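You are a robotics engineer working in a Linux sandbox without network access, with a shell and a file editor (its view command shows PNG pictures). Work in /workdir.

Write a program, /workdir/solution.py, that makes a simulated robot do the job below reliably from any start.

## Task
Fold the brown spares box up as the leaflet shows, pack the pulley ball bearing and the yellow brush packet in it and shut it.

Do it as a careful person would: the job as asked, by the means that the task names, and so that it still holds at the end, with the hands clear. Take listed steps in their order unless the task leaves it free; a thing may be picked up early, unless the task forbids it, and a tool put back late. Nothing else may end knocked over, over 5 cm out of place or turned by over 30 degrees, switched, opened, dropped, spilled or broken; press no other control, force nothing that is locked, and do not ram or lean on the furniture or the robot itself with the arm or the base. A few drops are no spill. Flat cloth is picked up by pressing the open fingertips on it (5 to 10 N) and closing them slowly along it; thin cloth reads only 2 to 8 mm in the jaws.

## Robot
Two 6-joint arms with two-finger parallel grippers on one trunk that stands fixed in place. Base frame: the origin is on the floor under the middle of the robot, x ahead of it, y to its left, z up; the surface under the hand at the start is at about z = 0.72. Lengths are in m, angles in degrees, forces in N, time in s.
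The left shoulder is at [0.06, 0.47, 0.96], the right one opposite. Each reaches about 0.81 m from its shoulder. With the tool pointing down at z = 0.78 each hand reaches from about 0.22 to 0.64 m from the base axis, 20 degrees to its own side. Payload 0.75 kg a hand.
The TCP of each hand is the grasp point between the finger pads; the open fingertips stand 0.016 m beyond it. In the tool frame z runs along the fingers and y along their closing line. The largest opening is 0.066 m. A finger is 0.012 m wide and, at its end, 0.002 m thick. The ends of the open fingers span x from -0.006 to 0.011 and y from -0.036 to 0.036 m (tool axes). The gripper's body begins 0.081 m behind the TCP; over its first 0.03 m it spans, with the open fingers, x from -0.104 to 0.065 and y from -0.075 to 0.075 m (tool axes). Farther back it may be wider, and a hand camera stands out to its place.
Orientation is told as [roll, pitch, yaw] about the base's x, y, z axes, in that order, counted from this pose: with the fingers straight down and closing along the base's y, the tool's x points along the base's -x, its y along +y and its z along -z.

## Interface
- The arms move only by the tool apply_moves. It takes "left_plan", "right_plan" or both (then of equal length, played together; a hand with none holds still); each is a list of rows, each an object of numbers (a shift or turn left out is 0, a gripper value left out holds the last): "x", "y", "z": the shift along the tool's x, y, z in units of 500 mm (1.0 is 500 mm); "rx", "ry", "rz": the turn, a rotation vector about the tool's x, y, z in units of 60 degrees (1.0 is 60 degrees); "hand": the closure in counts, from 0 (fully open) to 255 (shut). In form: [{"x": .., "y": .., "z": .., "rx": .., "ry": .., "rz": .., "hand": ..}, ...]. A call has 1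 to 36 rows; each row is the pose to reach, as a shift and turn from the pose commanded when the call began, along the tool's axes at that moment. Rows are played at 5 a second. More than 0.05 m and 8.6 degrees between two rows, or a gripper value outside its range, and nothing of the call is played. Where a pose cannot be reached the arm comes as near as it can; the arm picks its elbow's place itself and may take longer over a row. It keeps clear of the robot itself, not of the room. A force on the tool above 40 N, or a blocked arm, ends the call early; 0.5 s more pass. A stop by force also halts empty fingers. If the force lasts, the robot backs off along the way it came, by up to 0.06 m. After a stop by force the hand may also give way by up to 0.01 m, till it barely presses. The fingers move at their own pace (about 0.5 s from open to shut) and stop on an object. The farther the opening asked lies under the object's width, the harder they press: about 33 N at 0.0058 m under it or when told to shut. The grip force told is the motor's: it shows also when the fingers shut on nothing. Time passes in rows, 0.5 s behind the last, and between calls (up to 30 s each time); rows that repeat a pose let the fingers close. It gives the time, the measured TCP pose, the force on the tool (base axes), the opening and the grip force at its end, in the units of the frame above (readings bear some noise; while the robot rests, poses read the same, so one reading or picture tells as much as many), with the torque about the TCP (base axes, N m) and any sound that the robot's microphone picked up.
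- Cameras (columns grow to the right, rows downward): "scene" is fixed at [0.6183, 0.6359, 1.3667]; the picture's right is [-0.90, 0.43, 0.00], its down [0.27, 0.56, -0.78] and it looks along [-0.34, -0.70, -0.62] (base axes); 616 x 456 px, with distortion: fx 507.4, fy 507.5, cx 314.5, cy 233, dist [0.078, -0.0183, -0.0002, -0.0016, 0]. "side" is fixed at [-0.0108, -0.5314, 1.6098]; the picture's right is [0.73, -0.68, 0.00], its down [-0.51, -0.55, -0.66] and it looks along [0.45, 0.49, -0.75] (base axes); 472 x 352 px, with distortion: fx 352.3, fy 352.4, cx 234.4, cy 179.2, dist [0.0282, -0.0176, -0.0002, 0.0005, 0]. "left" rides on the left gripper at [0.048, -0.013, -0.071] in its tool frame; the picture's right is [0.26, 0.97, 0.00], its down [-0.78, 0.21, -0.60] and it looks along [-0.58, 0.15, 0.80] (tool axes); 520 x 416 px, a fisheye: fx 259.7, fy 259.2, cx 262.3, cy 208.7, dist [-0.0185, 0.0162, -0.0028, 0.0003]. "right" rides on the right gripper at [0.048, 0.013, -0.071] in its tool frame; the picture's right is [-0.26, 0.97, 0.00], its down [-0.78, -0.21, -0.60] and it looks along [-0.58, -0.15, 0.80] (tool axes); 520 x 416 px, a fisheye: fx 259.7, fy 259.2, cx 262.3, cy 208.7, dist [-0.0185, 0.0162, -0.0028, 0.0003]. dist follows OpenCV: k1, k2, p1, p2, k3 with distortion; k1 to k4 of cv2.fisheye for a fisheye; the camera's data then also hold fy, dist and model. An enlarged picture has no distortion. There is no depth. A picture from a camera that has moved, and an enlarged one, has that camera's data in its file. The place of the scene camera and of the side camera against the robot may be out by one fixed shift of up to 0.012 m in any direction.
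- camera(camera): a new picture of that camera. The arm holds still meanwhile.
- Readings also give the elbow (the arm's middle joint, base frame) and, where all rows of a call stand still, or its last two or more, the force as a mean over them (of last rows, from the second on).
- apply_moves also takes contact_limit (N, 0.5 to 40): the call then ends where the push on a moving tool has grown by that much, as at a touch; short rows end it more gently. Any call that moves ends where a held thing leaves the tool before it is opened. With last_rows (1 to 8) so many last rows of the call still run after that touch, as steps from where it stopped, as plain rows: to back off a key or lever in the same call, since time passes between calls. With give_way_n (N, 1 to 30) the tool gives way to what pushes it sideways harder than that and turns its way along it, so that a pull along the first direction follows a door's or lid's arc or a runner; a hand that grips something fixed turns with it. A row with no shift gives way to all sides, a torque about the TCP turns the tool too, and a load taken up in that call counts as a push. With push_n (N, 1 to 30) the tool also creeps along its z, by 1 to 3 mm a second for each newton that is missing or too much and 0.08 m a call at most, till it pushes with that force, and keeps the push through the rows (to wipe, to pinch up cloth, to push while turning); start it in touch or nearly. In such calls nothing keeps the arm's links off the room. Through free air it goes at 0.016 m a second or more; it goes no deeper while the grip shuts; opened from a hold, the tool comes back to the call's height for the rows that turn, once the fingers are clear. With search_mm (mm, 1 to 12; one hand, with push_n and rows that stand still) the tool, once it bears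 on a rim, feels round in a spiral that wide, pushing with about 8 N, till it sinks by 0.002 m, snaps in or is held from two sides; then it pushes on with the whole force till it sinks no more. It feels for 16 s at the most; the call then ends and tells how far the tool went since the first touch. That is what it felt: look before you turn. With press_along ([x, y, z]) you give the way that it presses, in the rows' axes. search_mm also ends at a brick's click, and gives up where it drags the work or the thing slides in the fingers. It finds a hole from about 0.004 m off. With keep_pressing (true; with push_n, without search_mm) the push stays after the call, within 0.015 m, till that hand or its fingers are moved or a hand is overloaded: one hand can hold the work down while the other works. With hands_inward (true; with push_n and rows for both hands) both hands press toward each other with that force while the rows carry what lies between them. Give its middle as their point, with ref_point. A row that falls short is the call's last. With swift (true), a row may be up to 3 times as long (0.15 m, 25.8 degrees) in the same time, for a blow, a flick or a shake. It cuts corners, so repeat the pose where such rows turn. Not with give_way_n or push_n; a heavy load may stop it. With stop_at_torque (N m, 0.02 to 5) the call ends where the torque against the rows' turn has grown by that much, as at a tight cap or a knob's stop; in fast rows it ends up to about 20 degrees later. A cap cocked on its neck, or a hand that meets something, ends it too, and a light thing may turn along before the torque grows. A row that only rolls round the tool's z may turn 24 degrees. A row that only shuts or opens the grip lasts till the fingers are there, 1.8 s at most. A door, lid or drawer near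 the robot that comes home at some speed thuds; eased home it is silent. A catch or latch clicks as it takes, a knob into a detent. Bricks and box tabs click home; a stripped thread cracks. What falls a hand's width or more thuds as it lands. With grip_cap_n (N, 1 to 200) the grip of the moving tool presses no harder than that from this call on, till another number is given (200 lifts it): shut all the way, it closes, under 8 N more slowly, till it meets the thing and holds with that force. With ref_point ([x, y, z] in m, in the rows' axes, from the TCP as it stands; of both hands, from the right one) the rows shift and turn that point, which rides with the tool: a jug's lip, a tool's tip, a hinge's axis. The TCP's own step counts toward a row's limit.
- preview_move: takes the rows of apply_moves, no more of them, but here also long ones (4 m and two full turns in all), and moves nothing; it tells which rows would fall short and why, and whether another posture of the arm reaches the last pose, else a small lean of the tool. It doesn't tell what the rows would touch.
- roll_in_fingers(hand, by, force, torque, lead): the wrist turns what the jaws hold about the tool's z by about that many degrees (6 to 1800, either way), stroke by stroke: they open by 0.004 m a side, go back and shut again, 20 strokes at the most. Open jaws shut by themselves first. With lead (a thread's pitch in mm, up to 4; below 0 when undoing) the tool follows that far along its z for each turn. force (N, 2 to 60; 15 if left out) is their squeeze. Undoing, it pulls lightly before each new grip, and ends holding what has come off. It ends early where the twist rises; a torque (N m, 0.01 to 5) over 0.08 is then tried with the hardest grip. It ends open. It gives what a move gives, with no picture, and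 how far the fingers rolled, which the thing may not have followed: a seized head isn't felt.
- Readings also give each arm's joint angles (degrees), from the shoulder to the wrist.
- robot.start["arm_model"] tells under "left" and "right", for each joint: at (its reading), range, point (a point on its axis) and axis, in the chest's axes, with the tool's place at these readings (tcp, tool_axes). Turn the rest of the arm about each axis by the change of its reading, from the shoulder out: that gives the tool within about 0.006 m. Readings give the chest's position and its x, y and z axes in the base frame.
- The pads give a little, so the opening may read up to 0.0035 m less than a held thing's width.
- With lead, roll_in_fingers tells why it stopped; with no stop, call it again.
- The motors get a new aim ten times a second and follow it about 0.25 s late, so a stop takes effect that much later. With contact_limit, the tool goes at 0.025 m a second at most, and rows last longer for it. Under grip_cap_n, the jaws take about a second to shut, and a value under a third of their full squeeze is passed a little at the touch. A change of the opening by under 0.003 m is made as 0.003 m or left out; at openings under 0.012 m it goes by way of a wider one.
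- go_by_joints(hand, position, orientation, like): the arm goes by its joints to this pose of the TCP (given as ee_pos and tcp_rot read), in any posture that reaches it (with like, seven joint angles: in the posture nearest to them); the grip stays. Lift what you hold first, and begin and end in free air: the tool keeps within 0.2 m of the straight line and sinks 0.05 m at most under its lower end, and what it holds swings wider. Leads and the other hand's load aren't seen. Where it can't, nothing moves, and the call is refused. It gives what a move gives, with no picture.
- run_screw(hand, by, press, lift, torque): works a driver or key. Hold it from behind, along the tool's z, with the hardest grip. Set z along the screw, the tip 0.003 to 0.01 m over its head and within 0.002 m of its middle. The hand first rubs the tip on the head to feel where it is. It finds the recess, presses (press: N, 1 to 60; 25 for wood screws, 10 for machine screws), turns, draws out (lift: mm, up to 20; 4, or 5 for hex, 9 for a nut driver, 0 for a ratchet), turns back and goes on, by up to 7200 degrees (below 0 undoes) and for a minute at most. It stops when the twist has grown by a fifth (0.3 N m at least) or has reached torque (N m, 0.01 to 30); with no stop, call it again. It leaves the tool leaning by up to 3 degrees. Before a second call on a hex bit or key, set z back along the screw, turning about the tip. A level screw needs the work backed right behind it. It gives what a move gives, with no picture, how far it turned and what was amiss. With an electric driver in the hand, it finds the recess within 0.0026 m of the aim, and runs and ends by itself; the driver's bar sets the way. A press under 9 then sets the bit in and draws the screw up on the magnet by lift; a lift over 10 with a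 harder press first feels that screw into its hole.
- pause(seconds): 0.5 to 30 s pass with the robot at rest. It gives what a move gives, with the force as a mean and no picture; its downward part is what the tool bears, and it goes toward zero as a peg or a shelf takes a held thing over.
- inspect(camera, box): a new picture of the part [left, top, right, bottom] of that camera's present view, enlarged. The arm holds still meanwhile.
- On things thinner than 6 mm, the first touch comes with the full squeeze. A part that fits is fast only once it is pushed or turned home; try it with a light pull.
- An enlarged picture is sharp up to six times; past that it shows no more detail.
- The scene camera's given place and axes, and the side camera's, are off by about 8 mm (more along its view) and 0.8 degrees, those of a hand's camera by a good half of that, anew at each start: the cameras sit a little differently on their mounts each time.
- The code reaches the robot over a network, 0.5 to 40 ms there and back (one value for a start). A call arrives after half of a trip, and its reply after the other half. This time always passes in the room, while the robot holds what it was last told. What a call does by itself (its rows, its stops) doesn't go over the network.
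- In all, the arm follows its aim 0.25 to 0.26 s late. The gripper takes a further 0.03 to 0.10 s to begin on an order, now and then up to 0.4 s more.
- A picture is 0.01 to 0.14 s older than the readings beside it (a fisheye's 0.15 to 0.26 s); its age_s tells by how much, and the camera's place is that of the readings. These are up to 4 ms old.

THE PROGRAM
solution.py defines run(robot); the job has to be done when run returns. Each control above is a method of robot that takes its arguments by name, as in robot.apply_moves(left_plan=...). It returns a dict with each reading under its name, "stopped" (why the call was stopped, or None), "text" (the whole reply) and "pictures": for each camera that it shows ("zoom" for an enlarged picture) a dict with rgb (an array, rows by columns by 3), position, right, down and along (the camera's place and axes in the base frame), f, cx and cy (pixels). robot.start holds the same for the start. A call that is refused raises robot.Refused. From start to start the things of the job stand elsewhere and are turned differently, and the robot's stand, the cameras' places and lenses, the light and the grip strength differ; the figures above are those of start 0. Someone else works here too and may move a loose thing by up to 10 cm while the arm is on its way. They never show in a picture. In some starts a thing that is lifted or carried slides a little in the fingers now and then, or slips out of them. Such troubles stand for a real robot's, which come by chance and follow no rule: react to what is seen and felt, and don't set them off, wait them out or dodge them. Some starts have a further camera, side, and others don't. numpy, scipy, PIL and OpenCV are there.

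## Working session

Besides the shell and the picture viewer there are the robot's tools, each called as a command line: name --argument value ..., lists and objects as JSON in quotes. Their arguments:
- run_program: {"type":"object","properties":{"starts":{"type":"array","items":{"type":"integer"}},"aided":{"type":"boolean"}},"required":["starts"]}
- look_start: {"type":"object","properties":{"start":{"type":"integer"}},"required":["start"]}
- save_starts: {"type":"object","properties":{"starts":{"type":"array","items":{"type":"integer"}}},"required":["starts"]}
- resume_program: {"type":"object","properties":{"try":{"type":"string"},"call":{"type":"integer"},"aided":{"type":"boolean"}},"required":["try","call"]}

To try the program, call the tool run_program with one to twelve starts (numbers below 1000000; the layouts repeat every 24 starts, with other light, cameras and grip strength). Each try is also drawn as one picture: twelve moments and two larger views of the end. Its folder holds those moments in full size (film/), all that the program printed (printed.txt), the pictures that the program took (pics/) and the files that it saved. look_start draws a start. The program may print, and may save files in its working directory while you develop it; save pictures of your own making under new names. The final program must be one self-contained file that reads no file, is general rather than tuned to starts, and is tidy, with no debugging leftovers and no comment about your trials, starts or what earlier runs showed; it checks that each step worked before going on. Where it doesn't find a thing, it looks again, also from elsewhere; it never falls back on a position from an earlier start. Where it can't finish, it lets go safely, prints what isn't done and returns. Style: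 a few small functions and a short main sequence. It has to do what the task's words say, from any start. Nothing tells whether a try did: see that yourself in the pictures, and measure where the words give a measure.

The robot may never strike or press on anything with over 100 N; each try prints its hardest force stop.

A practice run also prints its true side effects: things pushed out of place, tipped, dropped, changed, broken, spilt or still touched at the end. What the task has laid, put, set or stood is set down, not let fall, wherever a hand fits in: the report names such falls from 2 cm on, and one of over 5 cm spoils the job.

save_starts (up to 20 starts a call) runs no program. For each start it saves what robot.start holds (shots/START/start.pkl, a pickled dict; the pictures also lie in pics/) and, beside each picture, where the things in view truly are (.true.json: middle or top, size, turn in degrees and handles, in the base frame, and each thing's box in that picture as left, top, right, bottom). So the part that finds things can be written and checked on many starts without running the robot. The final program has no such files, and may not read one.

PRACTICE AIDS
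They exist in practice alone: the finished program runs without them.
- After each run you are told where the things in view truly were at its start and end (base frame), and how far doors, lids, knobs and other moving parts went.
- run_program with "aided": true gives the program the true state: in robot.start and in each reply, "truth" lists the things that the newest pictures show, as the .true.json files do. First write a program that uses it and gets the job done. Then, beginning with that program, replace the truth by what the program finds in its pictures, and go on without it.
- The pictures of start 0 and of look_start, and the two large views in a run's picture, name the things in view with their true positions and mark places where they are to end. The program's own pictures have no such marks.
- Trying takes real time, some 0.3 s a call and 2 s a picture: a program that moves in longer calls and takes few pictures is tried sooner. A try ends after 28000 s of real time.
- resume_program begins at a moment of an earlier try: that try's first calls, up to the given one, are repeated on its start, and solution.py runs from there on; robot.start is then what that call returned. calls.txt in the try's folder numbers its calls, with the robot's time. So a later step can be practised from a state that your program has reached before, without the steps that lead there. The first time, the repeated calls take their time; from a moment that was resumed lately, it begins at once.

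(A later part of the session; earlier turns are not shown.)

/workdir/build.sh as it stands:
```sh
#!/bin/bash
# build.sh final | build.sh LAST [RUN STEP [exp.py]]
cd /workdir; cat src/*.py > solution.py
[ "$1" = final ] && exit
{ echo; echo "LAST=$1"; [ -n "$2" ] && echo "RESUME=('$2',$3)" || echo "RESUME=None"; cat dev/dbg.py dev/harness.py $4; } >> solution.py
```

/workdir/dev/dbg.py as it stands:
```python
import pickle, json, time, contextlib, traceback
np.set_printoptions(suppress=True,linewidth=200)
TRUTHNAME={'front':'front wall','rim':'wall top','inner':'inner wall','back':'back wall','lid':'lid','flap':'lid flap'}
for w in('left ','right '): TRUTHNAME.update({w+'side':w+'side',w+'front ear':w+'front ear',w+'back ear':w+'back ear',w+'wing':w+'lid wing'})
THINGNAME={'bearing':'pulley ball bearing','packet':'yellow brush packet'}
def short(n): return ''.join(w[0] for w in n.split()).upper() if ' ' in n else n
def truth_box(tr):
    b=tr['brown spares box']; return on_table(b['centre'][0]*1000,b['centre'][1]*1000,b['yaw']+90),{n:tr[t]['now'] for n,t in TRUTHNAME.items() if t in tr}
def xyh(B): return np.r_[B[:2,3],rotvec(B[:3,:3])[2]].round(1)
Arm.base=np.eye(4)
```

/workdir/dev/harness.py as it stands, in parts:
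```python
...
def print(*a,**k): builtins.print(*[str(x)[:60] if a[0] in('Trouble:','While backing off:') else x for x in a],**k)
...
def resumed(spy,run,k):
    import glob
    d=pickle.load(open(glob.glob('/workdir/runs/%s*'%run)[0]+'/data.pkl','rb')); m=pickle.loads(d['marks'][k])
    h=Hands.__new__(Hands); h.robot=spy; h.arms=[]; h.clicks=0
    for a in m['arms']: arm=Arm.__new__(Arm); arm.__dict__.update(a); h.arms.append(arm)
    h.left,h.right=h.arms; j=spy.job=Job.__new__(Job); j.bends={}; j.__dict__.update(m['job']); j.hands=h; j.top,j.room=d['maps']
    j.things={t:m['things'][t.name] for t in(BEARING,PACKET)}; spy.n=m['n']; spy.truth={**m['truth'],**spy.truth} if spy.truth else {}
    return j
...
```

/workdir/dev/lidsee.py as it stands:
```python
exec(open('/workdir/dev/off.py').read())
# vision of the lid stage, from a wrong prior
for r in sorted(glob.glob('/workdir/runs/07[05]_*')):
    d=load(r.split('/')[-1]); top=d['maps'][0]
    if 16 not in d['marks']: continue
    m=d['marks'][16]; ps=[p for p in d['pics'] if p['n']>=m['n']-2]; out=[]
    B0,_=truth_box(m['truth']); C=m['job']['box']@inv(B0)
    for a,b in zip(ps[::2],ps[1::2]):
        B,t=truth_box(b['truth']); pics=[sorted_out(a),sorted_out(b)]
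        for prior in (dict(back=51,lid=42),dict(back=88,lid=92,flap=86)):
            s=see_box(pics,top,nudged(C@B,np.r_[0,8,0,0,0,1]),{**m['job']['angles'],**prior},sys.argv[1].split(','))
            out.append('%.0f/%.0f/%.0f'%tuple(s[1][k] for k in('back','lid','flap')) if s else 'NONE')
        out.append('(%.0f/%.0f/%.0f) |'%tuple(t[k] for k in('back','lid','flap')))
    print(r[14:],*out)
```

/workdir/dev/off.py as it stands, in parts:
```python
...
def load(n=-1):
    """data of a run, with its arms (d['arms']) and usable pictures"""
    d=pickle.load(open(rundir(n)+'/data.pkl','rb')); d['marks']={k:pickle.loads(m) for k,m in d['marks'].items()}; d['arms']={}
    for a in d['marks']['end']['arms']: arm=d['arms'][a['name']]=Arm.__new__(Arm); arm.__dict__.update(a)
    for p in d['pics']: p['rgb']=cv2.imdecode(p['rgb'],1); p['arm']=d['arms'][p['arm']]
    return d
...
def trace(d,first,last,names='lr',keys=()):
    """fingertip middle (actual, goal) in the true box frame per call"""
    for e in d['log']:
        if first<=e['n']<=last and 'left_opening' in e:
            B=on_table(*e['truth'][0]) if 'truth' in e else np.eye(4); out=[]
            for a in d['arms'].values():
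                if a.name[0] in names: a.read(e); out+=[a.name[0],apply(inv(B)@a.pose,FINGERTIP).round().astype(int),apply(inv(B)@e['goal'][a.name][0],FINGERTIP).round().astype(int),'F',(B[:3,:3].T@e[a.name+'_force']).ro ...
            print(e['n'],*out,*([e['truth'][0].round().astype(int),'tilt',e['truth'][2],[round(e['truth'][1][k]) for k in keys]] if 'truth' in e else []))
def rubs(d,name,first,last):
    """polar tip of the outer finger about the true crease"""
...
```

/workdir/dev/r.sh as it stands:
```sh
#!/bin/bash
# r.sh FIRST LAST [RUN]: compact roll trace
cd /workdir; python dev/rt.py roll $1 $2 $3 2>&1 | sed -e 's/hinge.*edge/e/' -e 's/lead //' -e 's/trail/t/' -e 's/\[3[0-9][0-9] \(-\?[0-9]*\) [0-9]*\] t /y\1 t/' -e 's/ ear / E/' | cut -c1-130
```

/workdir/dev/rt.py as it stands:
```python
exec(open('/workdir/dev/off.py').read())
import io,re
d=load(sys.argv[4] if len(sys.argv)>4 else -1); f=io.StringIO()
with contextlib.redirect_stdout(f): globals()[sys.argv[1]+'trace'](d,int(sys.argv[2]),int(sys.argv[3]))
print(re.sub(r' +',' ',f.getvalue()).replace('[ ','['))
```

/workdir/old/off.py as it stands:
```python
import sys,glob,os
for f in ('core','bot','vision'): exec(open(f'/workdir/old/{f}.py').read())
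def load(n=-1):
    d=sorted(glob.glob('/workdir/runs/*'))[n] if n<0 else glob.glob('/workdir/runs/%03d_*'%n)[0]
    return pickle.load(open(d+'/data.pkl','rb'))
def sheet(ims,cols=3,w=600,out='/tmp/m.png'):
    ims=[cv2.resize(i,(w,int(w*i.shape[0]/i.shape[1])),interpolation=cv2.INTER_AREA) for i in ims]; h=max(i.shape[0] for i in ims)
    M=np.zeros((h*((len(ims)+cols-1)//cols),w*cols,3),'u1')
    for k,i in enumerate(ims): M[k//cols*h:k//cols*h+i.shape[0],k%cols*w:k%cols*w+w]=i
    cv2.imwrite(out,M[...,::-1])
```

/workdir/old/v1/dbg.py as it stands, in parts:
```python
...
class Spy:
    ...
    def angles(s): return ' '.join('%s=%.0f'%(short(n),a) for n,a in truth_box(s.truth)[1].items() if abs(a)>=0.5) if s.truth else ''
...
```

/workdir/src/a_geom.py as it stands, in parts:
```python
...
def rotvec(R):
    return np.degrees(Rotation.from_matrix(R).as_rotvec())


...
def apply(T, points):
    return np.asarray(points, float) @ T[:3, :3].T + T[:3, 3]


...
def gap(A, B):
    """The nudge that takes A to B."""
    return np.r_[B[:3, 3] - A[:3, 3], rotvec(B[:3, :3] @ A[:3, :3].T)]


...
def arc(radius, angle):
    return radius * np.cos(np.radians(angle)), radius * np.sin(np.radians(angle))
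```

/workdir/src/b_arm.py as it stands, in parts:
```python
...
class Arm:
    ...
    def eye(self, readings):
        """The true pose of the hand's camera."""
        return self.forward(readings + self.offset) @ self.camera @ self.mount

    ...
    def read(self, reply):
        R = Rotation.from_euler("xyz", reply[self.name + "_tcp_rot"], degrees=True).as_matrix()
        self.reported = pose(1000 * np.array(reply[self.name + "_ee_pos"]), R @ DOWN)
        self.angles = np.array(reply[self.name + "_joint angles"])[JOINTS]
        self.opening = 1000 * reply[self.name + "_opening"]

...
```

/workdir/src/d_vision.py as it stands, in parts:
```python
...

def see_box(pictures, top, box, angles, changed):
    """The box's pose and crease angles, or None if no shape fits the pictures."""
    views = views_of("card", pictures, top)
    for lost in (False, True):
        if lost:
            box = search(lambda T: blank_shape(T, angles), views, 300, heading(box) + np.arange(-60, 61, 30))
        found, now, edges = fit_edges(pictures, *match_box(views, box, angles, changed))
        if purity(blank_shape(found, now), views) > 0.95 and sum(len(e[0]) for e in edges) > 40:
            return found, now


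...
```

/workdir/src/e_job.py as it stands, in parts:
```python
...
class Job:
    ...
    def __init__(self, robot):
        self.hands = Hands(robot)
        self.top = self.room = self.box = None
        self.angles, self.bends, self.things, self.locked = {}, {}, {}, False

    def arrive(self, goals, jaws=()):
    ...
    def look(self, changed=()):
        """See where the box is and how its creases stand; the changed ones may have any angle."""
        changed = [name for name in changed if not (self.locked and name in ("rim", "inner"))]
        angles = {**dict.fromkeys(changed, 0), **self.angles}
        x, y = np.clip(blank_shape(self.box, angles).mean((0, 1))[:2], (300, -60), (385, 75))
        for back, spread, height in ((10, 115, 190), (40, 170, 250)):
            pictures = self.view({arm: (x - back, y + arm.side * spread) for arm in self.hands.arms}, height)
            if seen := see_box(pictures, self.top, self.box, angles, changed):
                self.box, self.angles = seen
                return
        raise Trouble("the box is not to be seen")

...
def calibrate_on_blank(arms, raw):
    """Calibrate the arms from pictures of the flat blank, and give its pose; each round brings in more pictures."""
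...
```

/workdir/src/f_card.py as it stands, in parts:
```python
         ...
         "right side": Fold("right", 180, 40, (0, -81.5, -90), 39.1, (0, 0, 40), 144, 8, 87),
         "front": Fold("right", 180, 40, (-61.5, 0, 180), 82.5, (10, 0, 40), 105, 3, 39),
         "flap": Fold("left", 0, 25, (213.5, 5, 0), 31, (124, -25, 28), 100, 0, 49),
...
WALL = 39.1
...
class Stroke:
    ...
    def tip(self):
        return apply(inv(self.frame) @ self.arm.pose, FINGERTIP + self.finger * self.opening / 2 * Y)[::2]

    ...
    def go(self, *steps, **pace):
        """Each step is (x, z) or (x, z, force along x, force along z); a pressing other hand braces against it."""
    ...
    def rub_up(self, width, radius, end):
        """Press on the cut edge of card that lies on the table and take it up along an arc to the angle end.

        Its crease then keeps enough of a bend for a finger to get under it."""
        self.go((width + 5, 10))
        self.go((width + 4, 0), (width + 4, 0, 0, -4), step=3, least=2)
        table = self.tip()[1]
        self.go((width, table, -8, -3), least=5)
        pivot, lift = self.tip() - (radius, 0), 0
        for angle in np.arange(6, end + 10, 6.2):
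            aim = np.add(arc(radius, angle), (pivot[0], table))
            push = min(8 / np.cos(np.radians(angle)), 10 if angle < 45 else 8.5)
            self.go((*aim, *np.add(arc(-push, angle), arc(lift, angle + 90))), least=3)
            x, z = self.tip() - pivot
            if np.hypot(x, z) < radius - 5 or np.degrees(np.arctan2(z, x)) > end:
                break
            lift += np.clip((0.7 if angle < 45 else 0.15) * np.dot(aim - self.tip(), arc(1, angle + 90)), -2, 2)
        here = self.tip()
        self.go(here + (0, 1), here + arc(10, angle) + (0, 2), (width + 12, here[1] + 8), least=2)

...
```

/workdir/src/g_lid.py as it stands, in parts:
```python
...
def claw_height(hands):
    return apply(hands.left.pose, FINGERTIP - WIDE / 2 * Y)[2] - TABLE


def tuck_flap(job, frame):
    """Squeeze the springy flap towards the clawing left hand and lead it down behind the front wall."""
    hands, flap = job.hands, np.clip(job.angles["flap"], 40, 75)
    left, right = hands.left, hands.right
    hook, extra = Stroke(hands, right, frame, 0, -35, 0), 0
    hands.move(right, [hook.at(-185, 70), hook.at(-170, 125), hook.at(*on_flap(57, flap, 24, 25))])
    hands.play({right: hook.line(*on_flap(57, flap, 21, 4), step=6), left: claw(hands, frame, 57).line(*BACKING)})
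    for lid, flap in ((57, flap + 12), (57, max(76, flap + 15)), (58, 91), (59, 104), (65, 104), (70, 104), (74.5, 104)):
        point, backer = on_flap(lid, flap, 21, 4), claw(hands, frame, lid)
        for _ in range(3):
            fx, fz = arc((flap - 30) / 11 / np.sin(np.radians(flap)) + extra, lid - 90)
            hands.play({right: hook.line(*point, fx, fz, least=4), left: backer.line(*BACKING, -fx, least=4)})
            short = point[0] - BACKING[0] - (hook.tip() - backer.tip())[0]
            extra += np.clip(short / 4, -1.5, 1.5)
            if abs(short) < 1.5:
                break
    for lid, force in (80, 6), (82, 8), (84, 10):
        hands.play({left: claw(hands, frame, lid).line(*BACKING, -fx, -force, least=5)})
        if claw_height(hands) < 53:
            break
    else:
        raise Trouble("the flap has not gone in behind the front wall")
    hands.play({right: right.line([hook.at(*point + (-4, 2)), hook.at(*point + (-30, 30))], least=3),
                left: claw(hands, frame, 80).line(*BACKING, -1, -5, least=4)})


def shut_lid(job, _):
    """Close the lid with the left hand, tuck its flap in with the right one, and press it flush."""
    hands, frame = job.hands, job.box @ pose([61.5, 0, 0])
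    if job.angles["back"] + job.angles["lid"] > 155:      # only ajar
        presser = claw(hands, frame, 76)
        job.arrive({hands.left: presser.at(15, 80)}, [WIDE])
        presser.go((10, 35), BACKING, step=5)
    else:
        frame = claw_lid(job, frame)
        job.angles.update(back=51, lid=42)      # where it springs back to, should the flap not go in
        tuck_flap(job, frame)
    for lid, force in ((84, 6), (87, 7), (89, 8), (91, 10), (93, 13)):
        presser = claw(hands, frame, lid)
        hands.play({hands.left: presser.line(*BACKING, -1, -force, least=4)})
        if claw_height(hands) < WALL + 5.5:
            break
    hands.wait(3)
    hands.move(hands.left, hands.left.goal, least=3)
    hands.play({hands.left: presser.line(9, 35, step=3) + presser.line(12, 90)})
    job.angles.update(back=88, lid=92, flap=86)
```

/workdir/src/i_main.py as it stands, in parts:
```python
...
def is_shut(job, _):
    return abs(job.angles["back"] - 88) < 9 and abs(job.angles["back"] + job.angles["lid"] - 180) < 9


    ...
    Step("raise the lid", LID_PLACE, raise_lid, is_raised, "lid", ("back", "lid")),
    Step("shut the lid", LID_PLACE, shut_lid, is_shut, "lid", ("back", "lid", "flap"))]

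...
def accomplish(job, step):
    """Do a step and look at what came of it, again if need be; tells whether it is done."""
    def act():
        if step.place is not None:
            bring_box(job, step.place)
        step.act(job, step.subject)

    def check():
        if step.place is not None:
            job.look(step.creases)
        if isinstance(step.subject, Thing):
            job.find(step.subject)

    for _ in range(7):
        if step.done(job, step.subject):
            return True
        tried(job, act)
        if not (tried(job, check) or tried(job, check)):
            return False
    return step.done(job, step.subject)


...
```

View /tmp/m.png

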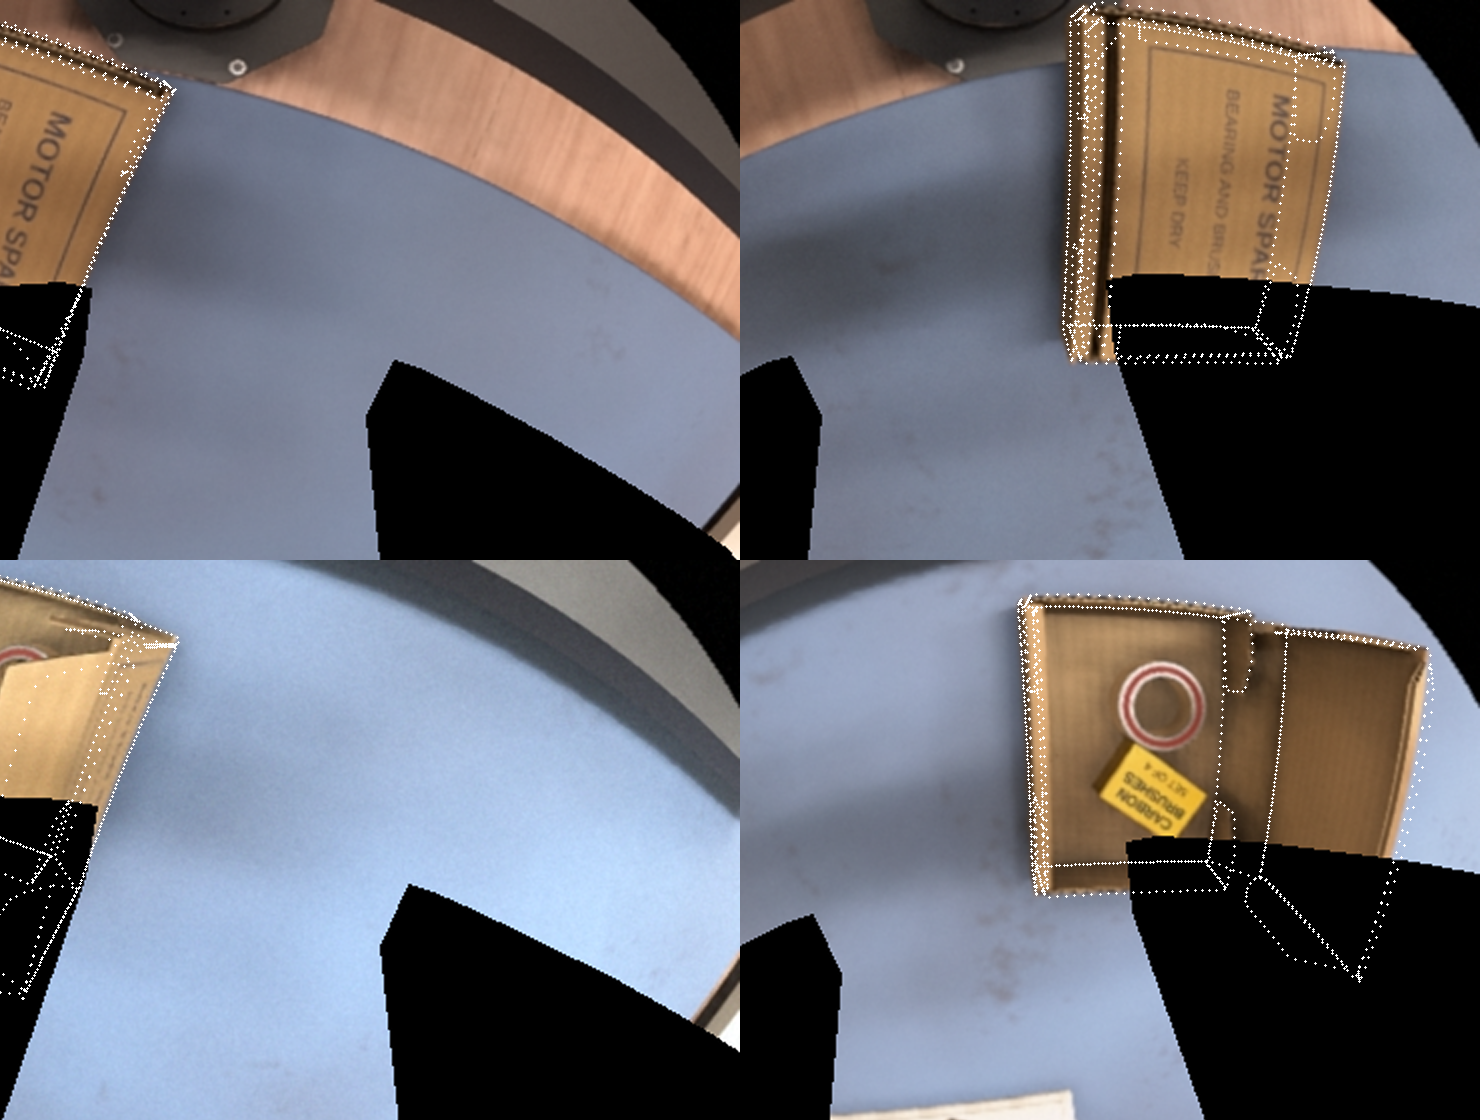

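```bash
cd /workdir && python dev/summ.py 075 | grep -v "look\|spot\|Trouble: the packet" | cut -c1-330
```

```text
== 075_start50 |0@46 |1@59 |2@72 33 86 |3@115 32 88 |4@148 85 |5@175 86 |6@190 90 |7@217 89 |8@232 1/5/23 38/5/21 |9@265 cc 89/80/98 |10@311 0 1 -0 1 16 52 |11@414 27 94 |12@459 40 96 |13@491 |14@509 |15@527 36/0 |16@558 86/91/88 The box is folded, packed and  calls 604 sim 1214 real 2057 c
    16: END front=89 rim=83 inner=96 back=86 lid=91 flap=88 LS=88 LFE=90 LBE=89 LW=95 RS=90 RFE=90 RBE=89 RW=94
== 075_start53 |0@46 |1@59 |2@72 7 28 86 |3@133 7 24 87 |4@183 89 |5@211 90 |6@226 90 |7@253 90 |8@268 4/7/3 40/13/2 |9@301 cc 89/80/99 |10@354 18 47 |11@398 27 96 |12@444 39 97 |13@476 |14@494 |15@512 36/0 |16@543 87/94/85 The box is folded, packed and  calls 591 sim 1176 real 2016 c
    16: END front=89 rim=84 inner=95 back=87 lid=94 flap=85 LS=89 LFE=90 LBE=89 LW=95 RS=91 RFE=90 RBE=89 RW=95
== 075_start55 |0@46 |1@59 |2@59 6 32 86 |3@119 6 23 87 |4@170 89 |5@198 90 |6@213 90 |7@240 90 |8@255 -0/3/28 34/3/29 |9@288 cc 89/81/98 |10@336 5 35 51 |11@398 8 34 98 |12@462 41 96 |13@494 |14@512 |15@530 36/0 |16@561 87/94/85 The box is folded, packed and  calls 610 sim 1218 real 2100 c
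    16: END front=89 rim=82 inner=97 back=87 lid=94 flap=85 LS=89 LFE=90 LBE=90 LW=94 RS=90 RFE=90 RBE=89 RW=97
== 075_start56 |0@46 |1@59 |2@72 27 86 |3@114 32 87 |4@147 89 |5@175 90 |6@190 90 |7@217 89 |8@232 0/5/22 38/6/20 |9@265 cc 89/81/98 |10@315 24 49 |11@359 28 94 |12@404 41 96 |13@436 |14@454 |15@472 36/0 |16@503 87/93/86 The box is folded, packed and  calls 551 sim 1152 real 1964 c
    16: END front=89 rim=82 inner=97 back=87 lid=93 flap=86 LS=89 LFE=90 LBE=89 LW=95 RS=90 RFE=90 RBE=89 RW=93
== 075_start58 |0@46 |1@59 |2@72 6 29 88 |3@133 7 31 86 |4@183 89 |5@210 89 |6@225 86 |7@252 86 |8@267 4/6/5 40/12/4 |9@299 cc 89/82/97 |10@348 8 34 51 |11@410 6 40 94 |12@473 39 97 |13@505 |14@523 |15@541 36/0 |16@572 87/94/86 The box is folded, packed and  calls 617 sim 1228 real 2177 c
    16: END front=89 rim=84 inner=95 back=87 lid=94 flap=86 LS=89 LFE=90 LBE=89 LW=96 RS=90 RFE=90 RBE=89 RW=94
== 075_start59 |0@46 |1@59 |2@72 5 28 86 |3@132 25 86 |4@165 85 |5@192 89 |6@207 86 |7@234 90 |8@249 4/9/1 40/11/0 |9@282 cc 89/82/97 |10@340 7 29 45 |11@402 27 93 |12@447 40 96 |13@479 |14@497 |15@515 36/0 |16@546 87/92/87 The box is folded, packed and  calls 599 sim 1212 real 2037 c
    16: END front=89 rim=84 inner=95 back=87 lid=92 flap=87 LS=89 LFE=90 LBE=89 LW=95 RS=89 RFE=90 RBE=89 RW=92
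== 075_start60 |0@49 |1@62 |2@75 20 87 |3@117 16 87 |4@150 90 |5@177 89 |6@192 89 |7@219 90 |8@234 0/12/1 40/14/-0 |9@267 cc 89/82/97 |10@313 0 1 1 18 52 |11@401 27 96 |12@446 38 96 |13@478 |14@496 calls 616 sim 1195 real 1930 c
    14: Not done: pack the packet, raise the lid, shut the lid
    14: END front=89 rim=82 inner=97 back=0 lid=-0 flap=51 LS=88 LFE=90 LBE=89 LW=96 RS=90 RFE=90 RBE=90 RW=96
== 075_start61 |0@46 |1@59 |2@72 25 86 |3@114 33 86 |4@147 89 |5@174 90 |6@189 89 |7@216 86 |8@231 0/4/24 34/5/24 |9@264 cc 89/81/97 |10@310 7 34 51 |11@372 27 92 |12@417 40 96 |13@449 |14@467 |15@485 36/0 |16@516 87/94/85 The box is folded, packed and  calls 563 sim 1129 real 1937 c
    16: END front=89 rim=83 inner=96 back=87 lid=94 flap=85 LS=89 LFE=90 LBE=89 LW=94 RS=89 RFE=90 RBE=89 RW=92
== 075_start63 |0@46 |1@59 |2@72 7 28 86 |3@132 8 26 87 |4@182 90 |5@210 90 |6@225 90 |7@252 90 |8@267 4/5/1 40/12/0 |9@299 cc 89/80/99 |10@355 8 33 46 |11@417 25 93 |12@462 41 95 |13@494 |14@512 |15@530 36/0 |16@561 87/94/86 The box is folded, packed and  calls 606 sim 1219 real 2184 c
    16: END front=89 rim=82 inner=97 back=87 lid=94 flap=86 LS=89 LFE=90 LBE=89 LW=93 RS=89 RFE=90 RBE=89 RW=92
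== 075_start66 |0@46 |1@59 |2@72 29 86 |3@125 8 27 87 |4@176 84 |5@204 85 |6@219 89 |7@246 89 |8@261 4/6/0 6/6/1 43/6/-0 |9@311 50/53/2 53/2 17/52/-1 cc 89/82/97 |10@430 6 34 48 |11@491 8 29 95 |12@554 38 96 |13@586 |14@604 |15@622 36/0 |16@653 86/91/88 96 87/96/83 The box is folded, packed and  calls 723 sim 1460 real 2287 c
    9: * call 337 stopped row 3 (right hand): the force on the tool passed its limit at 40
    9: * call 369 stopped row 2 (right hand): the force on the tool passed its limit at 46
    16: END front=89 rim=84 inner=95 back=87 lid=96 flap=83 LS=90 LFE=90 LBE=89 LW=95 RS=90 RFE=90 RBE=89 RW=94
== 075_start67 |0@49 |1@62 |2@75 17 86 |3@128 17 86 |4@160 89 |5@188 85 |6@203 90 |7@230 86 |8@245 4/9/4 40/12/3 |9@278 cc 89/81/98 |10@336 8 35 45 |11@399 28 94 |12@444 42 97 |13@477 |14@495 |15@513 36/0 |16@544 87/94/86 The box is folded, packed and  calls 592 sim 1196 real 2150 c
    16: END front=89 rim=84 inner=95 back=87 lid=94 flap=86 LS=89 LFE=90 LBE=89 LW=96 RS=89 RFE=90 RBE=89 RW=93
== 075_start70 |0@46 |1@59 |2@72 20 83 |3@114 15 87 |4@146 -0 89 |5@173 90 |6@188 89 |7@215 89 |8@230 0/19/1 33/26/1 |9@264 cc 89/80/98 |10@311 7 27 46 |11@373 28 93 |12@418 38 95 |13@450 |14@468 |15@486 35/0 |16@517 51/44/51 52/46/52 52 85/80/86 51/46/54 50/46/54 52/47/54 52/47/54 47/54 52/47/54 calls 856 sim 1604 real 2531 c
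    16: Trouble: the flap has not gone in behind the front wall
    16: Trouble: the flap has not gone in behind the front wall
    16: Trouble: the flap has not gone in behind the front wall
    16: Trouble: the right hand has no hold of the card
    16: Trouble: the flap has not gone in behind the front wall
    16: Trouble: the flap has not gone in behind the front wall
    16: Trouble: the flap has not gone in behind the front wall
    16: Not done: shut the lid
    16: END front=89 rim=90 inner=89 back=52 lid=47 flap=54 LS=89 LFE=90 LBE=89 LW=91 RS=89 RFE=90 RBE=89 RW=90
```

```bash
cd /workdir && cat > /tmp/t2.py <<'E'
exec(open('/workdir/dev/off.py').read())
for r,a,b in(('075_start50',326,396),('075_start60',328,384),('075_start56',328,345),('075_start61',322,360)):
    d=load(r); print(r); rubs(d,'flap',a,b)
E
python /tmp/t2.py; grep -A8 "STEP 10" runs/075_start50/log.txt
```

```text
075_start50
flap 326:(37,9.0)F4,4|-0 327:(36,-0.3)F4,12|-0 328:(36,-0.4)F20,18|-0 329:(30,3.6)F2,-10|8 330:(44,12.3)F-4,-8|0 331:(45,11.9)F-4,-8|0 332:(45,114.4)F-0,-7|0 333:(-35,175.9)F9,-1|0 334:(-35,176.3)F8,-2|0 336:(-35,175.6)F7,-1|0 338:(53,57.6)F-0,4|0 339:(53,57.6)F0,2|0 340:(36,9.2)F4,4|0 341:(36,-0.5)F4,15|0 342:(36,-0.3)F20,17|0 343:(30,2.5)F2,-9|5 344:(44,12.0)F-4,-8|1 345:(43,11.7)F-5,-7|1 346:(44,116.3)F1,-7|1 347:(-36,172.9)F9,-2|1 348:(-36,173.3)F7,-1|1 350:(-36,173.3)F7,-1|1 352:(55,58.2)F-1,4|1 353:(54,57.2)F0,2|1 354:(38,9.6)F4,5|1 355:(36,-0.5)F6,16|1 356:(33,-0.2)F20,17|1 357:(30,1.4)F5,-10|4 358:(30,4.7)F6,-11|10 359:(10,9.5)F0,-6|-0 360:(43,18.1)F-4,-7|-0 361:(44,17.4)F-4,-6|-0 362:(45,115.0)F-0,-7|-0 363:(-38,173.4)F9,-2|-0 364:(-38,173.4)F8,-1|-0 366:(-38,173.4)F7,-1|-0 368:(51,56.4)F-1,4|-0 369:(51,56.4)F-2,3|0 370:(36,9.2)F4,4|0 371:(36,-0.2)F6,13|0 372:(36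,-0.5)F20,18|0 373:(30,2.0)F3,-10|3 374:(44,10.0)F-4,-7|1 375:(43,10.7)F-4,-8|1 376:(44,114.4)F1,-6|1 377:(-36,173.5)F7,-1|1 378:(-36,173.5)F8,-2|1 380:(-36,173.5)F7,-2|1 382:(53,58.9)F-1,4|1 383:(53,58.5)F-1,3|1 384:(38,8.6)F5,4|1 385:(37,-0.6)F5,13|1 386:(33,-0.6)F10,5|1 387:(30,0.2)F9,-9|2 388:(31,3.2)F11,-10|8 389:(30,6.7)F12,-10|14 390:(28,11.9)F14,-9|24 391:(27,14.5)F12,-7|30 392:(26,16.5)F12,-4|34 393:(24,19.6)F13,-4|41 394:(44,28.2)F-5,-6|16 395:(43,27.9)F-5,-6|16 396:(43,115.8)F1,-6|16
075_start60
flap 328:(37,10.1)F4,5|-0 329:(35,0.0)F6,15|-0 330:(35,-0.0)F21,18|-0 331:(30,2.6)F3,-10|5 332:(30,6.4)F3,-11|10 333:(14,10.5)F-1,-7|0 334:(43,18.3)F-5,-8|0 335:(44,19.0)F-5,-7|0 336:(44,115.2)F0,-7|0 337:(-39,172.9)F8,-2|0 338:(-39,172.9)F8,-1|0 340:(-39,172.9)F6,-1|0 342:(53,57.5)F-0,5|0 343:(54,56.5)F1,4|0 344:(38,9.4)F4,4|0 345:(36,-0.3)F8,14|0 346:(36,0.2)F22,19|0 347:(31,3.2)F1,-10|6 348:(44,10.8)F-3,-7|1 349:(43,10.8)F-4,-7|1 350:(43,114.8)F-0,-6|1 351:(-35,172.3)F8,-1|1 352:(-35,172.7)F8,-1|1 354:(-35,172.7)F7,-0|1 356:(54,56.6)F-1,3|1 357:(54,56.2)F0,4|1 358:(38,8.6)F3,4|1 359:(37,-0.1)F8,17|1 360:(37,-0.3)F23,22|1 361:(31,2.2)F4,-10|4 362:(44,9.9)F-4,-7|1 363:(43,9.9)F-4,-7|1 364:(43,115.0)F-2,-6|1 365:(-37,173.7)F7,-2|1 366:(-37,173.7)F7,-1|1 368:(-37,174.2)F7,-0|1 370:(52,57.5)F-1,4|1 371:(52,57.5)F1,2|1 372:(36,10.7)F3,5|1 373:(36,0.1)F7,13|1 374:(31,0.1)F18,13|1 375:(31,1.8)F12,-10|4 376:(31,3.3)F12,-11|8 377:(30,6.8)F13,-11|14 378:(29,10.7)F15,-9|21 379:(26,17.3)F18,-1|35 380:(24,20.9)F17,1|43 381:(44,30.1)F-5,-6|18 382:(44,30.4)F-4,-6|18 383:(45,115.1)F-0,-7|18 384:(-34,174.3)F8,-1|18
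075_start56
flap 328:(50,58.0)F0,4|-0 329:(50,58.0)F-1,3|-0 330:(33,8.9)F3,5|-0 331:(33,0.6)F6,15|-0 332:(27,0.3)F15,9|-0 333:(28,1.1)F12,-11|2 334:(27,4.3)F12,-10|7 335:(27,8.1)F14,-11|14 336:(26,11.6)F16,-8|22 337:(23,17.4)F18,-3|35 338:(18,24.2)F15,5|50 339:(41,33.1)F-4,-7|24 340:(40,33.5)F-4,-6|24 341:(39,116.3)F-1,-6|24 342:(-40,173.4)F5,-0|24 343:(-40,173.4)F6,-1|24 345:(-40,173.4)F5,0|24
075_start61
flap 323:(52,58.1)F0,3|-0 324:(52,57.7)F-0,3|-0 325:(36,8.9)F3,4|-0 326:(35,-0.1)F5,13|-0 327:(29,-0.4)F17,14|-0 328:(30,0.4)F12,-10|2 329:(29,4.5)F12,-10|8 330:(28,6.8)F12,-10|12 331:(27,10.7)F14,-7|21 332:(-8,21.7)F-1,-7|7 333:(43,30.3)F-4,-6|7 334:(43,30.6)F-4,-6|7 335:(43,115.4)F-2,-6|7 336:(-36,174.0)F7,-1|7 337:(-36,174.0)F6,-2|7 339:(-37,174.5)F7,-0|7 341:(52,57.5)F-0,4|7 342:(52,57.5)F-1,3|7 343:(36,9.3)F4,5|7 344:(34,-0.4)F5,13|7 345:(28,-0.4)F16,13|7 346:(28,1.2)F13,-7|10 347:(28,4.0)F12,-8|15 348:(26,8.8)F12,-8|24 349:(25,11.7)F11,-7|30 350:(23,14.6)F12,-5|37 351:(7,19.9)F4,-7|72 352:(42,28.6)F-4,-6|34 353:(42,28.2)F-4,-6|34 354:(43,115.3)F-0,-7|34 355:(-38,174.4)F5,0|34 356:(-38,174.4)F5,-0|34 358:(-38,174.4)F5,0|34 360:(52,57.8)F-0,4|34
STEP 10 fold up the flap call 311 t=656
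  #323 look [336.7 -22.3  84.2] off [1.7 0.7 0.2] pur 0.99 
  #337 look [337.2 -21.5  84.2] off [2.2 1.5 0.2] pur 0.99 flap=1(0)
  #351 look [337.8 -20.7  84.3] off [1.8 1.3 0.3] pur 1.00 flap=1(1)
  #367 look [338.7 -19.9  84.5] off [ 1.7  1.1 -0.5] pur 1.00 flap=1(-0)
  #381 look [339.  -19.2  84.6] off [ 2.   1.8 -0.4] pur 1.00 flap=1(1)
  #401 look [339.3 -20.   84.7] off [ 2.3  0.  -0.3] pur 0.99 flap=20(16)
  #414 look [340.1 -17.9  84.7] off [ 2.1  1.1 -0.3] pur 0.99 flap=49(52)
STEP 11 fold up the right wing call 414 t=835
```

```bash
cd /workdir && sed -n '/STEP 7/,/STEP 10/p' runs/075_start66/log.txt | cut -c1-170; dev/r.sh 314 340 075_start66
```

```text
STEP 7 fold in the right back ear call 246 t=528
  #261 look [332.5  18.3  90. ] off [7.5 0.3 0. ] pur 1.00 RBE=89(89) LBE=89(85) LFE=89(84)
STEP 8 fold up the front wall call 261 t=571
  #280 look [333.   17.6  90. ] off [ 8.  -0.4  0. ] pur 0.99 front=4(4) rim=-1(6) inner=9(0) LBE=89(85) LFE=89(84)
  #297 look [333.8  16.8  90. ] off [ 7.8 -0.2  0. ] pur 0.99 front=6(6) rim=0(6) inner=8(1) LBE=90(85) LFE=89(84)
  #311 look [334.7  16.1  90. ] off [7.7 0.1 0. ] pur 1.00 front=46(43) rim=5(6) inner=-8(-0) LBE=89(85) RS=82(73) LS=82(70)
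STEP 9 roll the inner wall in call 311 t=667
  * call 337 stopped row 3 (right hand): the force on the tool passed its limit at 40
Trouble: stopped in row 3 (right hand): the force on the tool passed 
  #349 look [336.3  49.9  90.1] off [8.3 0.9 0.1] pur 0.99 front=49(50) rim=35(53) inner=18(2) LBE=89(85)
  #361 look [328.9  16.9  89.5] off [ 7.9  0.9 -0.5] pur 0.99 rim=35(53) inner=17(2) LBE=90(85)
  * call 369 stopped row 2 (right hand): the force on the tool passed its limit at 46
Trouble: stopped in row 2 (right hand): the force on the tool passed 
  #381 look [329.3  15.7  89.4] off [ 8.3  0.7 -0.6] pur 1.00 front=17(17) rim=35(52) inner=15(-1) LBE=90(85)
  * call 408 stopped row 3 (right hand): the held thing left the tool; the commanded 
  * call 420 heard click, click
  #430 look [332.8  15.1  90.4] off [ 7.8  0.1 -0.6] pur 1.00 front=88(89) rim=80(82) inner=99(97) LBE=90(85)
STEP 10 fold up the flap call 430 t=889
314 [14 56] [14 58] t [55 13] F [6 5] op60 | 43 6 -0 E89 e [57 61] y16 t0 
315 [7 42] [6 43] t [21 41] F [10 3] op14 | 67 7 0 E89 e [27 79] y16 t0 
316 [5 39] [6 40] t [19 38] F [11 2] op14 | 67 8 1 E89 e [26 80] y16 t0 
317 [11 39] [12 39] t [13 39] F [-2 5] op2 | 73 10 1 E89 e [16 82] y16 t0 
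318 [38 3] [37 3] t [40 2] F [-3 16] op3 | -0 63 6 E89 e [56 41] y15 t0 
319 [33 5] [33 4] t [44 1] F [3 14] op12 | 3 50 5 E89 e [62 40] y15 t0 
320 [38 3] [37 3] t [40 2] F [2 13] op2 | -0 67 3 E89 e [55 42] y15 t0 
321 [38 3] [37 3] t [40 3] F [9 20] op2 | -0 84 5 E89 e [41 45] y15 t0 
322 [37 3] [36 2] t [39 5] F [13 24] op3 | -0 108 9 E89 e [20 40] y15 t0 
323 [37 3] [36 2] t [39 5] F [12 22] op2 | -0 109 9 E89 e [19 40] y15 t0 
324 [23 34] [17 36] t [25 34] F [13 1] op2 | 50 56 1 E89 e [13 73] y15 t0 
325 [0 42] [0 41] t [3 43] F [17 3] op2 | 85 22 -2 E89 e [-9 82] y15 t0 
326 [0 42] [0 41] t [2 43] F [12 4] op2 | 86 21 -2 E89 e [-9 82] y15 t0 
327 [22 34] [23 32] t [24 34] F [-16 -4] op2 | 50 58 -0 E89 e [12 73] y15 t0 
328 [5 28] [5 26] t [43 40] F [6 0] op40 | 41 53 -0 E89 e [27 70] y15 t0 
329 [-14 83] [-14 82] t [25 95] F [-1 -6] op40 | 41 53 -0 E89 e [27 70] y15 t0 
330 [39 84] [38 83] t [70 75] F [-9 -4] op32 | 41 53 -0 E89 e [27 70] y15 t0 
331 [37 46] [35 50] t [59 22] F [-2 3] op32 | 41 53 -0 E89 e [27 70] y15 t0 
332 [19 47] [18 49] t [36 20] F [6 6] op32 | 57 53 -0 E89 e [6 75] y15 t0 
333 [-6 52] [-1 51] t [11 25] F [8 6] op32 | 80 59 0 E93 e [-26 68] y15 t0 
334 [-16 54] [-11 52] t [2 26] F [9 6] op32 | 87 60 1 E103 e [-35 64] y15 t0 
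335 [-22 49] [-17 46] t [1 25] F [3 -2] op32 | 94 64 2 E116 e [-43 55] y15 t0 
336 [-23 46] [-21 37] t [2 27] F [21 22] op32 | 94 67 8 E120 e [-45 49] y16 t0 
337 [-23 46] [-20 27] t [-2 32] F [-1 3] op26 | 93 71 6 E118 e [-45 49] y16 t0 
338 [-22 47] [-22 46] t [-1 33] F [0 -2] op25 | 93 71 4 E117 e [-44 50] y17 t0 
339 [-29 52] [-30 52] t [9 26] F [1 -2] op46 | 90 70 3 E105 e [-41 54] y17 t0 
340 [15 84] [15 83] t [53 58] F [-7 -8] op46 | 50 53 2 E89 e [15 73] y49 t0 
```

```bash
cd /workdir && cat > /tmp/t2.py <<'E'
exec(open('/workdir/dev/off.py').read())
d=load('075_start66'); 
trace(d,297,311,'lr',('front','rim','inner','left side','right side','left front ear','right front ear','left back ear','right back ear'))
d=load('075_start63'); 
trace(d,286,296,'lr',('front','rim','inner','left side','right side','left front ear','right front ear','left back ear','right back ear'))
for r in sorted(glob.glob('/workdir/runs/07[05]_*')):
    d=pickle.load(open(r+'/data.pkl','rb')); 
    if 9 not in d['marks']: continue
    a=truth_box(pickle.loads(d['marks'][8])['truth'])[1]; b=truth_box(pickle.loads(d['marks'][9])['truth'])[1]
    print(r[14:],*['%.0f>%.0f'%(a[k],b[k]) for k in('left side','right side','left front ear','right front ear')])
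E
python /tmp/t2.py | sed 's/  */ /g; s/\[ /[/g'
```

```text
298 l [12 -6 59] [10 -8 62] F [-2 -2 4] op0 r [-148 -7 71] [-145 -8 76] F [0 0 3] op50 [326 17 90] tilt 0 [6, 6, 1, 85, 86, 84, 89, 85, 89]
299 l [12 -9 4] [10 -8 7] F [3 3 25] op0 r [-148 -7 71] [-145 -8 76] F [0 1 2] op50 [326 17 90] tilt 0 [6, 6, 1, 85, 86, 84, 89, 85, 89]
300 l [12 -9 4] [10 -8 7] F [2 2 25] op0 r [-138 -8 35] [-137 -8 38] F [-6 5 5] op50 [326 17 90] tilt 0 [6, 6, 1, 85, 86, 84, 89, 85, 89]
301 l [12 -9 4] [10 -8 7] F [3 2 25] op0 r [-129 -8 20] [-128 -8 22] F [-5 4 4] op50 [326 17 90] tilt 0 [6, 6, 1, 85, 86, 84, 89, 85, 89]
302 l [12 -9 4] [10 -8 7] F [6 5 27] op0 r [-31 -9 70] [-29 -8 73] F [-12 6 6] op50 [326 17 90] tilt 0 [97, 18, 6, 75, 76, 127, 133, 85, 89]
303 l [12 -9 5] [10 -8 7] F [8 5 28] op0 r [-30 -9 70] [-29 -8 73] F [-11 5 4] op50 [326 17 90] tilt 0 [100, 16, 5, 71, 74, 129, 137, 85, 89]
304 l [11 -9 5] [10 -8 7] F [7 4 27] op0 r [-147 -7 85] [-145 -8 86] F [5 -6 -6] op50 [326 17 90] tilt 0 [43, 6, 0, 70, 73, 89, 89, 85, 89]
305 l [10 -7 58] [11 -7 57] F [-8 -6 -8] op0 r [-147 -6 86] [-144 -7 86] F [6 -6 -7] op50 [327 16 90] tilt 0 [43, 6, 0, 70, 73, 89, 89, 85, 89]
306 l [12 -6 125] [11 -7 124] F [-1 1 -7] op0 r [-146 -7 125] [-144 -7 123] F [0 1 -6] op50 [327 16 90] tilt 0 [43, 6, 0, 70, 73, 89, 89, 85, 89]
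307 l [134 22 175] [134 21 174] F [-1 -1 -7] op66 r [-95 22 172] [-96 21 174] F [-10 5 -1] op66 [327 16 90] tilt 0 [43, 6, 0, 70, 73, 89, 89, 85, 89]
308 l [134 22 175] [134 21 174] F [0 -2 -7] op66 r [-95 22 173] [-96 21 174] F [-9 6 -1] op66 [327 16 90] tilt 0 [43, 6, 0, 70, 73, 89, 89, 85, 89]
310 l [134 22 175] [134 21 174] F [-2 -2 -6] op66 r [-95 21 173] [-96 21 174] F [-9 5 -2] op66 [327 16 90] tilt 0 [43, 6, 0, 70, 73, 89, 89, 85, 89]
286 l [15 1 58] [13 1 62] F [0 0 3] op0 r [-143 1 74] [-142 1 76] F [0 0 4] op50 [336 12 90] tilt 0 [4, 5, 1, 86, 86, 89, 90, 90, 90]
287 l [15 1 5] [13 1 7] F [4 4 28] op0 r [-144 2 73] [-142 1 76] F [0 0 4] op50 [336 12 90] tilt 0 [4, 5, 1, 86, 86, 89, 90, 90, 90]
288 l [15 1 5] [13 1 7] F [4 5 25] op0 r [-133 1 38] [-134 1 38] F [-4 4 4] op50 [336 12 90] tilt 0 [4, 5, 1, 86, 86, 89, 90, 90, 90]
289 l [15 1 5] [13 1 7] F [6 4 25] op0 r [-124 1 21] [-125 1 22] F [-5 3 6] op50 [336 12 90] tilt 0 [4, 5, 1, 86, 86, 89, 90, 90, 90]
290 l [14 1 5] [13 1 7] F [5 3 26] op0 r [-28 0 71] [-26 1 73] F [-15 7 9] op51 [336 12 90] tilt 0 [92, 30, 9, 85, 85, 117, 117, 90, 90]
291 l [15 1 5] [13 1 7] F [5 2 26] op0 r [-28 0 71] [-26 1 73] F [-13 5 6] op51 [336 12 90] tilt 0 [92, 31, 9, 84, 85, 117, 120, 90, 90]
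292 l [15 1 5] [13 1 7] F [5 4 27] op0 r [-143 1 85] [-142 1 86] F [6 -7 -8] op50 [336 12 90] tilt 0 [40, 12, 0, 84, 85, 90, 90, 90, 90]
293 l [15 2 56] [14 2 57] F [-7 -6 -8] op0 r [-142 2 85] [-141 2 86] F [5 -5 -7] op50 [337 11 90] tilt 0 [40, 12, 0, 84, 85, 90, 90, 90, 90]
294 l [16 2 125] [14 2 124] F [0 -1 -7] op0 r [-142 1 123] [-141 2 123] F [2 -1 -8] op50 [337 11 90] tilt 0 [40, 12, 0, 84, 85, 90, 90, 90, 90]
295 l [138 30 176] [137 30 174] F [0 0 -7] op66 r [-93 30 175] [-93 30 174] F [-9 5 0] op66 [337 11 90] tilt 0 [40, 12, 0, 84, 85, 90, 90, 90, 90]
296 l [138 30 176] [137 30 174] F [0 -1 -6] op66 r [-93 30 175] [-93 30 174] F [-6 3 -1] op66 [337 11 90] tilt 0 [40, 12, 0, 84, 85, 90, 90, 90, 90]
070_start44 85>85 86>86 85>89 89>89
070_start46 82>81 85>83 88>89 86>89
070_start47 86>84 86>85 85>89 86>90
070_start48 86>80 86>82 85>89 89>89
070_start49 86>82 85>84 89>89 89>90
070_start51 86>86 86>86 89>90 89>90
070_start52 86>86 86>86 89>89 90>90
070_start54 86>85 86>85 88>89 89>89
070_start57 85>84 86>84 89>89 90>90
070_start65 86>86 86>86 86>88 90>90
070_start69 86>85 86>85 85>90 89>89
075_start50 86>85 85>85 85>89 90>90
075_start53 86>85 86>85 89>89 90>90
075_start55 86>86 86>86 89>89 90>90
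075_start56 86>86 86>86 89>89 90>90
075_start58 86>85 86>85 89>89 86>89
075_start59 86>82 85>83 85>90 86>90
075_start60 86>85 86>85 90>90 89>89
075_start61 86>86 86>86 89>89 89>89
075_start63 86>84 86>85 89>90 90>90
075_start66 85>70 86>73 84>89 89>89
075_start67 86>86 86>85 89>89 90>90
075_start70 83>83 86>86 89>89 89>89
```

```bash
cd /workdir && python - <<'E'
def sub(p,a,b):
    s=open(p).read(); assert s.count(a)==1,(p,a,s.count(a)); open(p,'w').write(s.replace(a,b))
f='src/f_card.py'
sub(f,"82.5, (10, 0, 40), 105, 3, 39)","82.5, (10, 0, 40), 97, 3, 36)")
sub(f,"""        self.go((width, table, -8, -3), least=5)
        pivot, lift = self.tip() - (radius, 0), 0
""","""        self.go((width, table, -8, -3), (width, table + 1, -8, 0), least=4)
        pivot, lift = (self.tip()[0] - radius, table), 0
""")
sub(f,"aim = np.add(arc(radius, angle), (pivot[0], table))","aim = np.add(arc(radius, angle), pivot)")
g='src/g_lid.py'
sub(g,"(58, 91), (59, 104), (65, 104), (70, 104), (74.5, 104)):","(58, 93), (59, 109), (65, 109), (70, 109), (74.5, 109)):")
sub(g,"extra += np.clip(short / 4, -1.5, 1.5)","extra = np.clip(extra + np.clip(short / 4, -1.5, 1.5), -3.5, 3)")
sub(g,"job.angles.update(back=51, lid=42)      # where it springs back to, should the flap not go in","job.angles.update(back=51, lid=42, flap=53)      # what it springs back to, should the flap not go in")
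sub(g,"""        if claw_height(hands) < WALL + 5.5:
            break
""","""        job.flush = claw_height(hands) < WALL + 5.5
        if job.flush:
            break
""")
e='src/e_job.py'
sub(e,"        self.angles, self.bends, self.things, self.locked = {}, {}, {}, False\n","        self.angles, self.bends, self.things = {}, {}, {}\n        self.locked = self.flush = False       # the tabs were heard to click in; the lid was felt to be down\n")
sub(e,"""        for back, spread, height in ((10, 115, 190), (40, 170, 250)):""","""        for back, spread, height, purity_needed in ((10, 115, 190, 0.95), (40, 170, 250, 0.9)):""")
sub(e,"self.box, angles, changed):\n                self.box","self.box, angles, changed, purity_needed):\n                self.box")
d='src/d_vision.py'
sub(d,"def see_box(pictures, top, box, angles, changed):","def see_box(pictures, top, box, angles, changed, purity_needed):")
sub(d,"views) > 0.95 and","views) > purity_needed and")
m='src/i_main.py'
sub(m,"""    return abs(job.angles["back"] - 88) < 9 and abs(job.angles["back"] + job.angles["lid"] - 180) < 9""",
"""    back, lid = job.angles["back"], job.angles["lid"]
    return back > 79 and abs(back + lid - 180) < (20 if job.flush else 6)""")
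sub(m,'is_shut, "lid", ("back", "lid", "flap"))]','is_shut, "lid", ("back", "lid"))]')
sub(m,"for _ in range(7):","for _ in range(9):")
E
sed -i "s/sys.argv\[1\].split(','))/sys.argv[1].split(','),.95)/" dev/lidsee.py
sed -i "s/j.bends={}; /j.bends={}; j.flush=False; /" dev/harness.py
cat > /tmp/t3.py <<'E'
exec(open('/workdir/dev/off.py').read())
for r in ('075_start70','075_start60','075_start55'):
    d=load(r); raw=d['pics'][:14]; arms=[d['arms']['left'],d['arms']['right']]
    for a in arms: a.offset=np.zeros(6); a.mount=np.eye(4)
    _c=calibrate; M=[]
    def calibrate(*a): x=_c(*a); M.append(x[1]); return x
    t=time.process_time(); B=calibrate_on_blank(arms,raw); calibrate=_c
    print(r,xyh(B)-xyh(truth_box(raw[0]['truth'])[0]),np.round(M[-1],2),'%.1fs'%(time.process_time()-t))
    for a in arms: print('  ',a.offset.round(1),gap(np.eye(4),a.mount).round(1),(apply(a.base,a.points[0])-a.points[0]).round(1),rotvec(a.base[:3,:3]).round(2))
E
python /tmp/t3.py
```

```text
075_start70 [ 1.4  0.8 -0.2] [0.19 0.19 0.22 0.27 0.24 0.21 0.3  0.28 0.21 0.32 0.25 0.26 0.22] 6.5s
   [-2.9  0.2 -0.2  8.3  0.4 -1. ] [ 0.7  1.6  3.3  0.  -0.3 -0.2] [0.3 5.7 0. ] [-0.22 -0.41  0.  ]
   [-1.2  0.5  0.   4.5 -1.2  0.1] [-3.   2.2 -6.7 -0.4  0.   0.1] [-0.3 -5.7  0. ] [ 0.43 -0.52  0.  ]
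075_start60 [ 6.1  0.4 -0.3] [0.28 0.26 0.23 0.28 0.31 0.28 0.27 0.23 0.29 0.26 0.24 0.25 0.22] 6.3s
   [ 0.2 -0.  -0.  -0.6 -1.7 -2.2] [ 4.  -2.2 -0.4 -0.2  0.1  0.1] [-0.1 -0.8  0. ] [0.01 0.08 0.  ]
   [-0.3 -0.4 -0.1  1.  -0.8  0. ] [-2.4  1.9  3.2 -0.1 -0.2 -0.1] [0.1 0.8 0. ] [-0.12  0.09  0.  ]
075_start55 [-5.1 -1.7 -0.4] [0.29 0.3  0.25 0.2  0.3  0.24 0.25 0.33 0.26 0.33 0.33 0.4  0.28 0.22] 7.5s
   [ 1.   0.6 -0.2 -1.3 -0.4 -2.3] [-0.1  7.5 -2.7  0.   0.1  0.1] [-0.3  0.8  0. ] [-0.21 -0.2   0.  ]
   [-0.5  0.   0.3  0.2  2.7  1.3] [3.  1.6 2.3 0.2 0.1 0. ] [ 0.2 -0.8  0. ] [-0.14 -0.34  0.  ]
```

```bash
cd /workdir && ./build.sh 99 && python -c "import ast;ast.parse(open('solution.py').read())"
```

```text
(no output)
```

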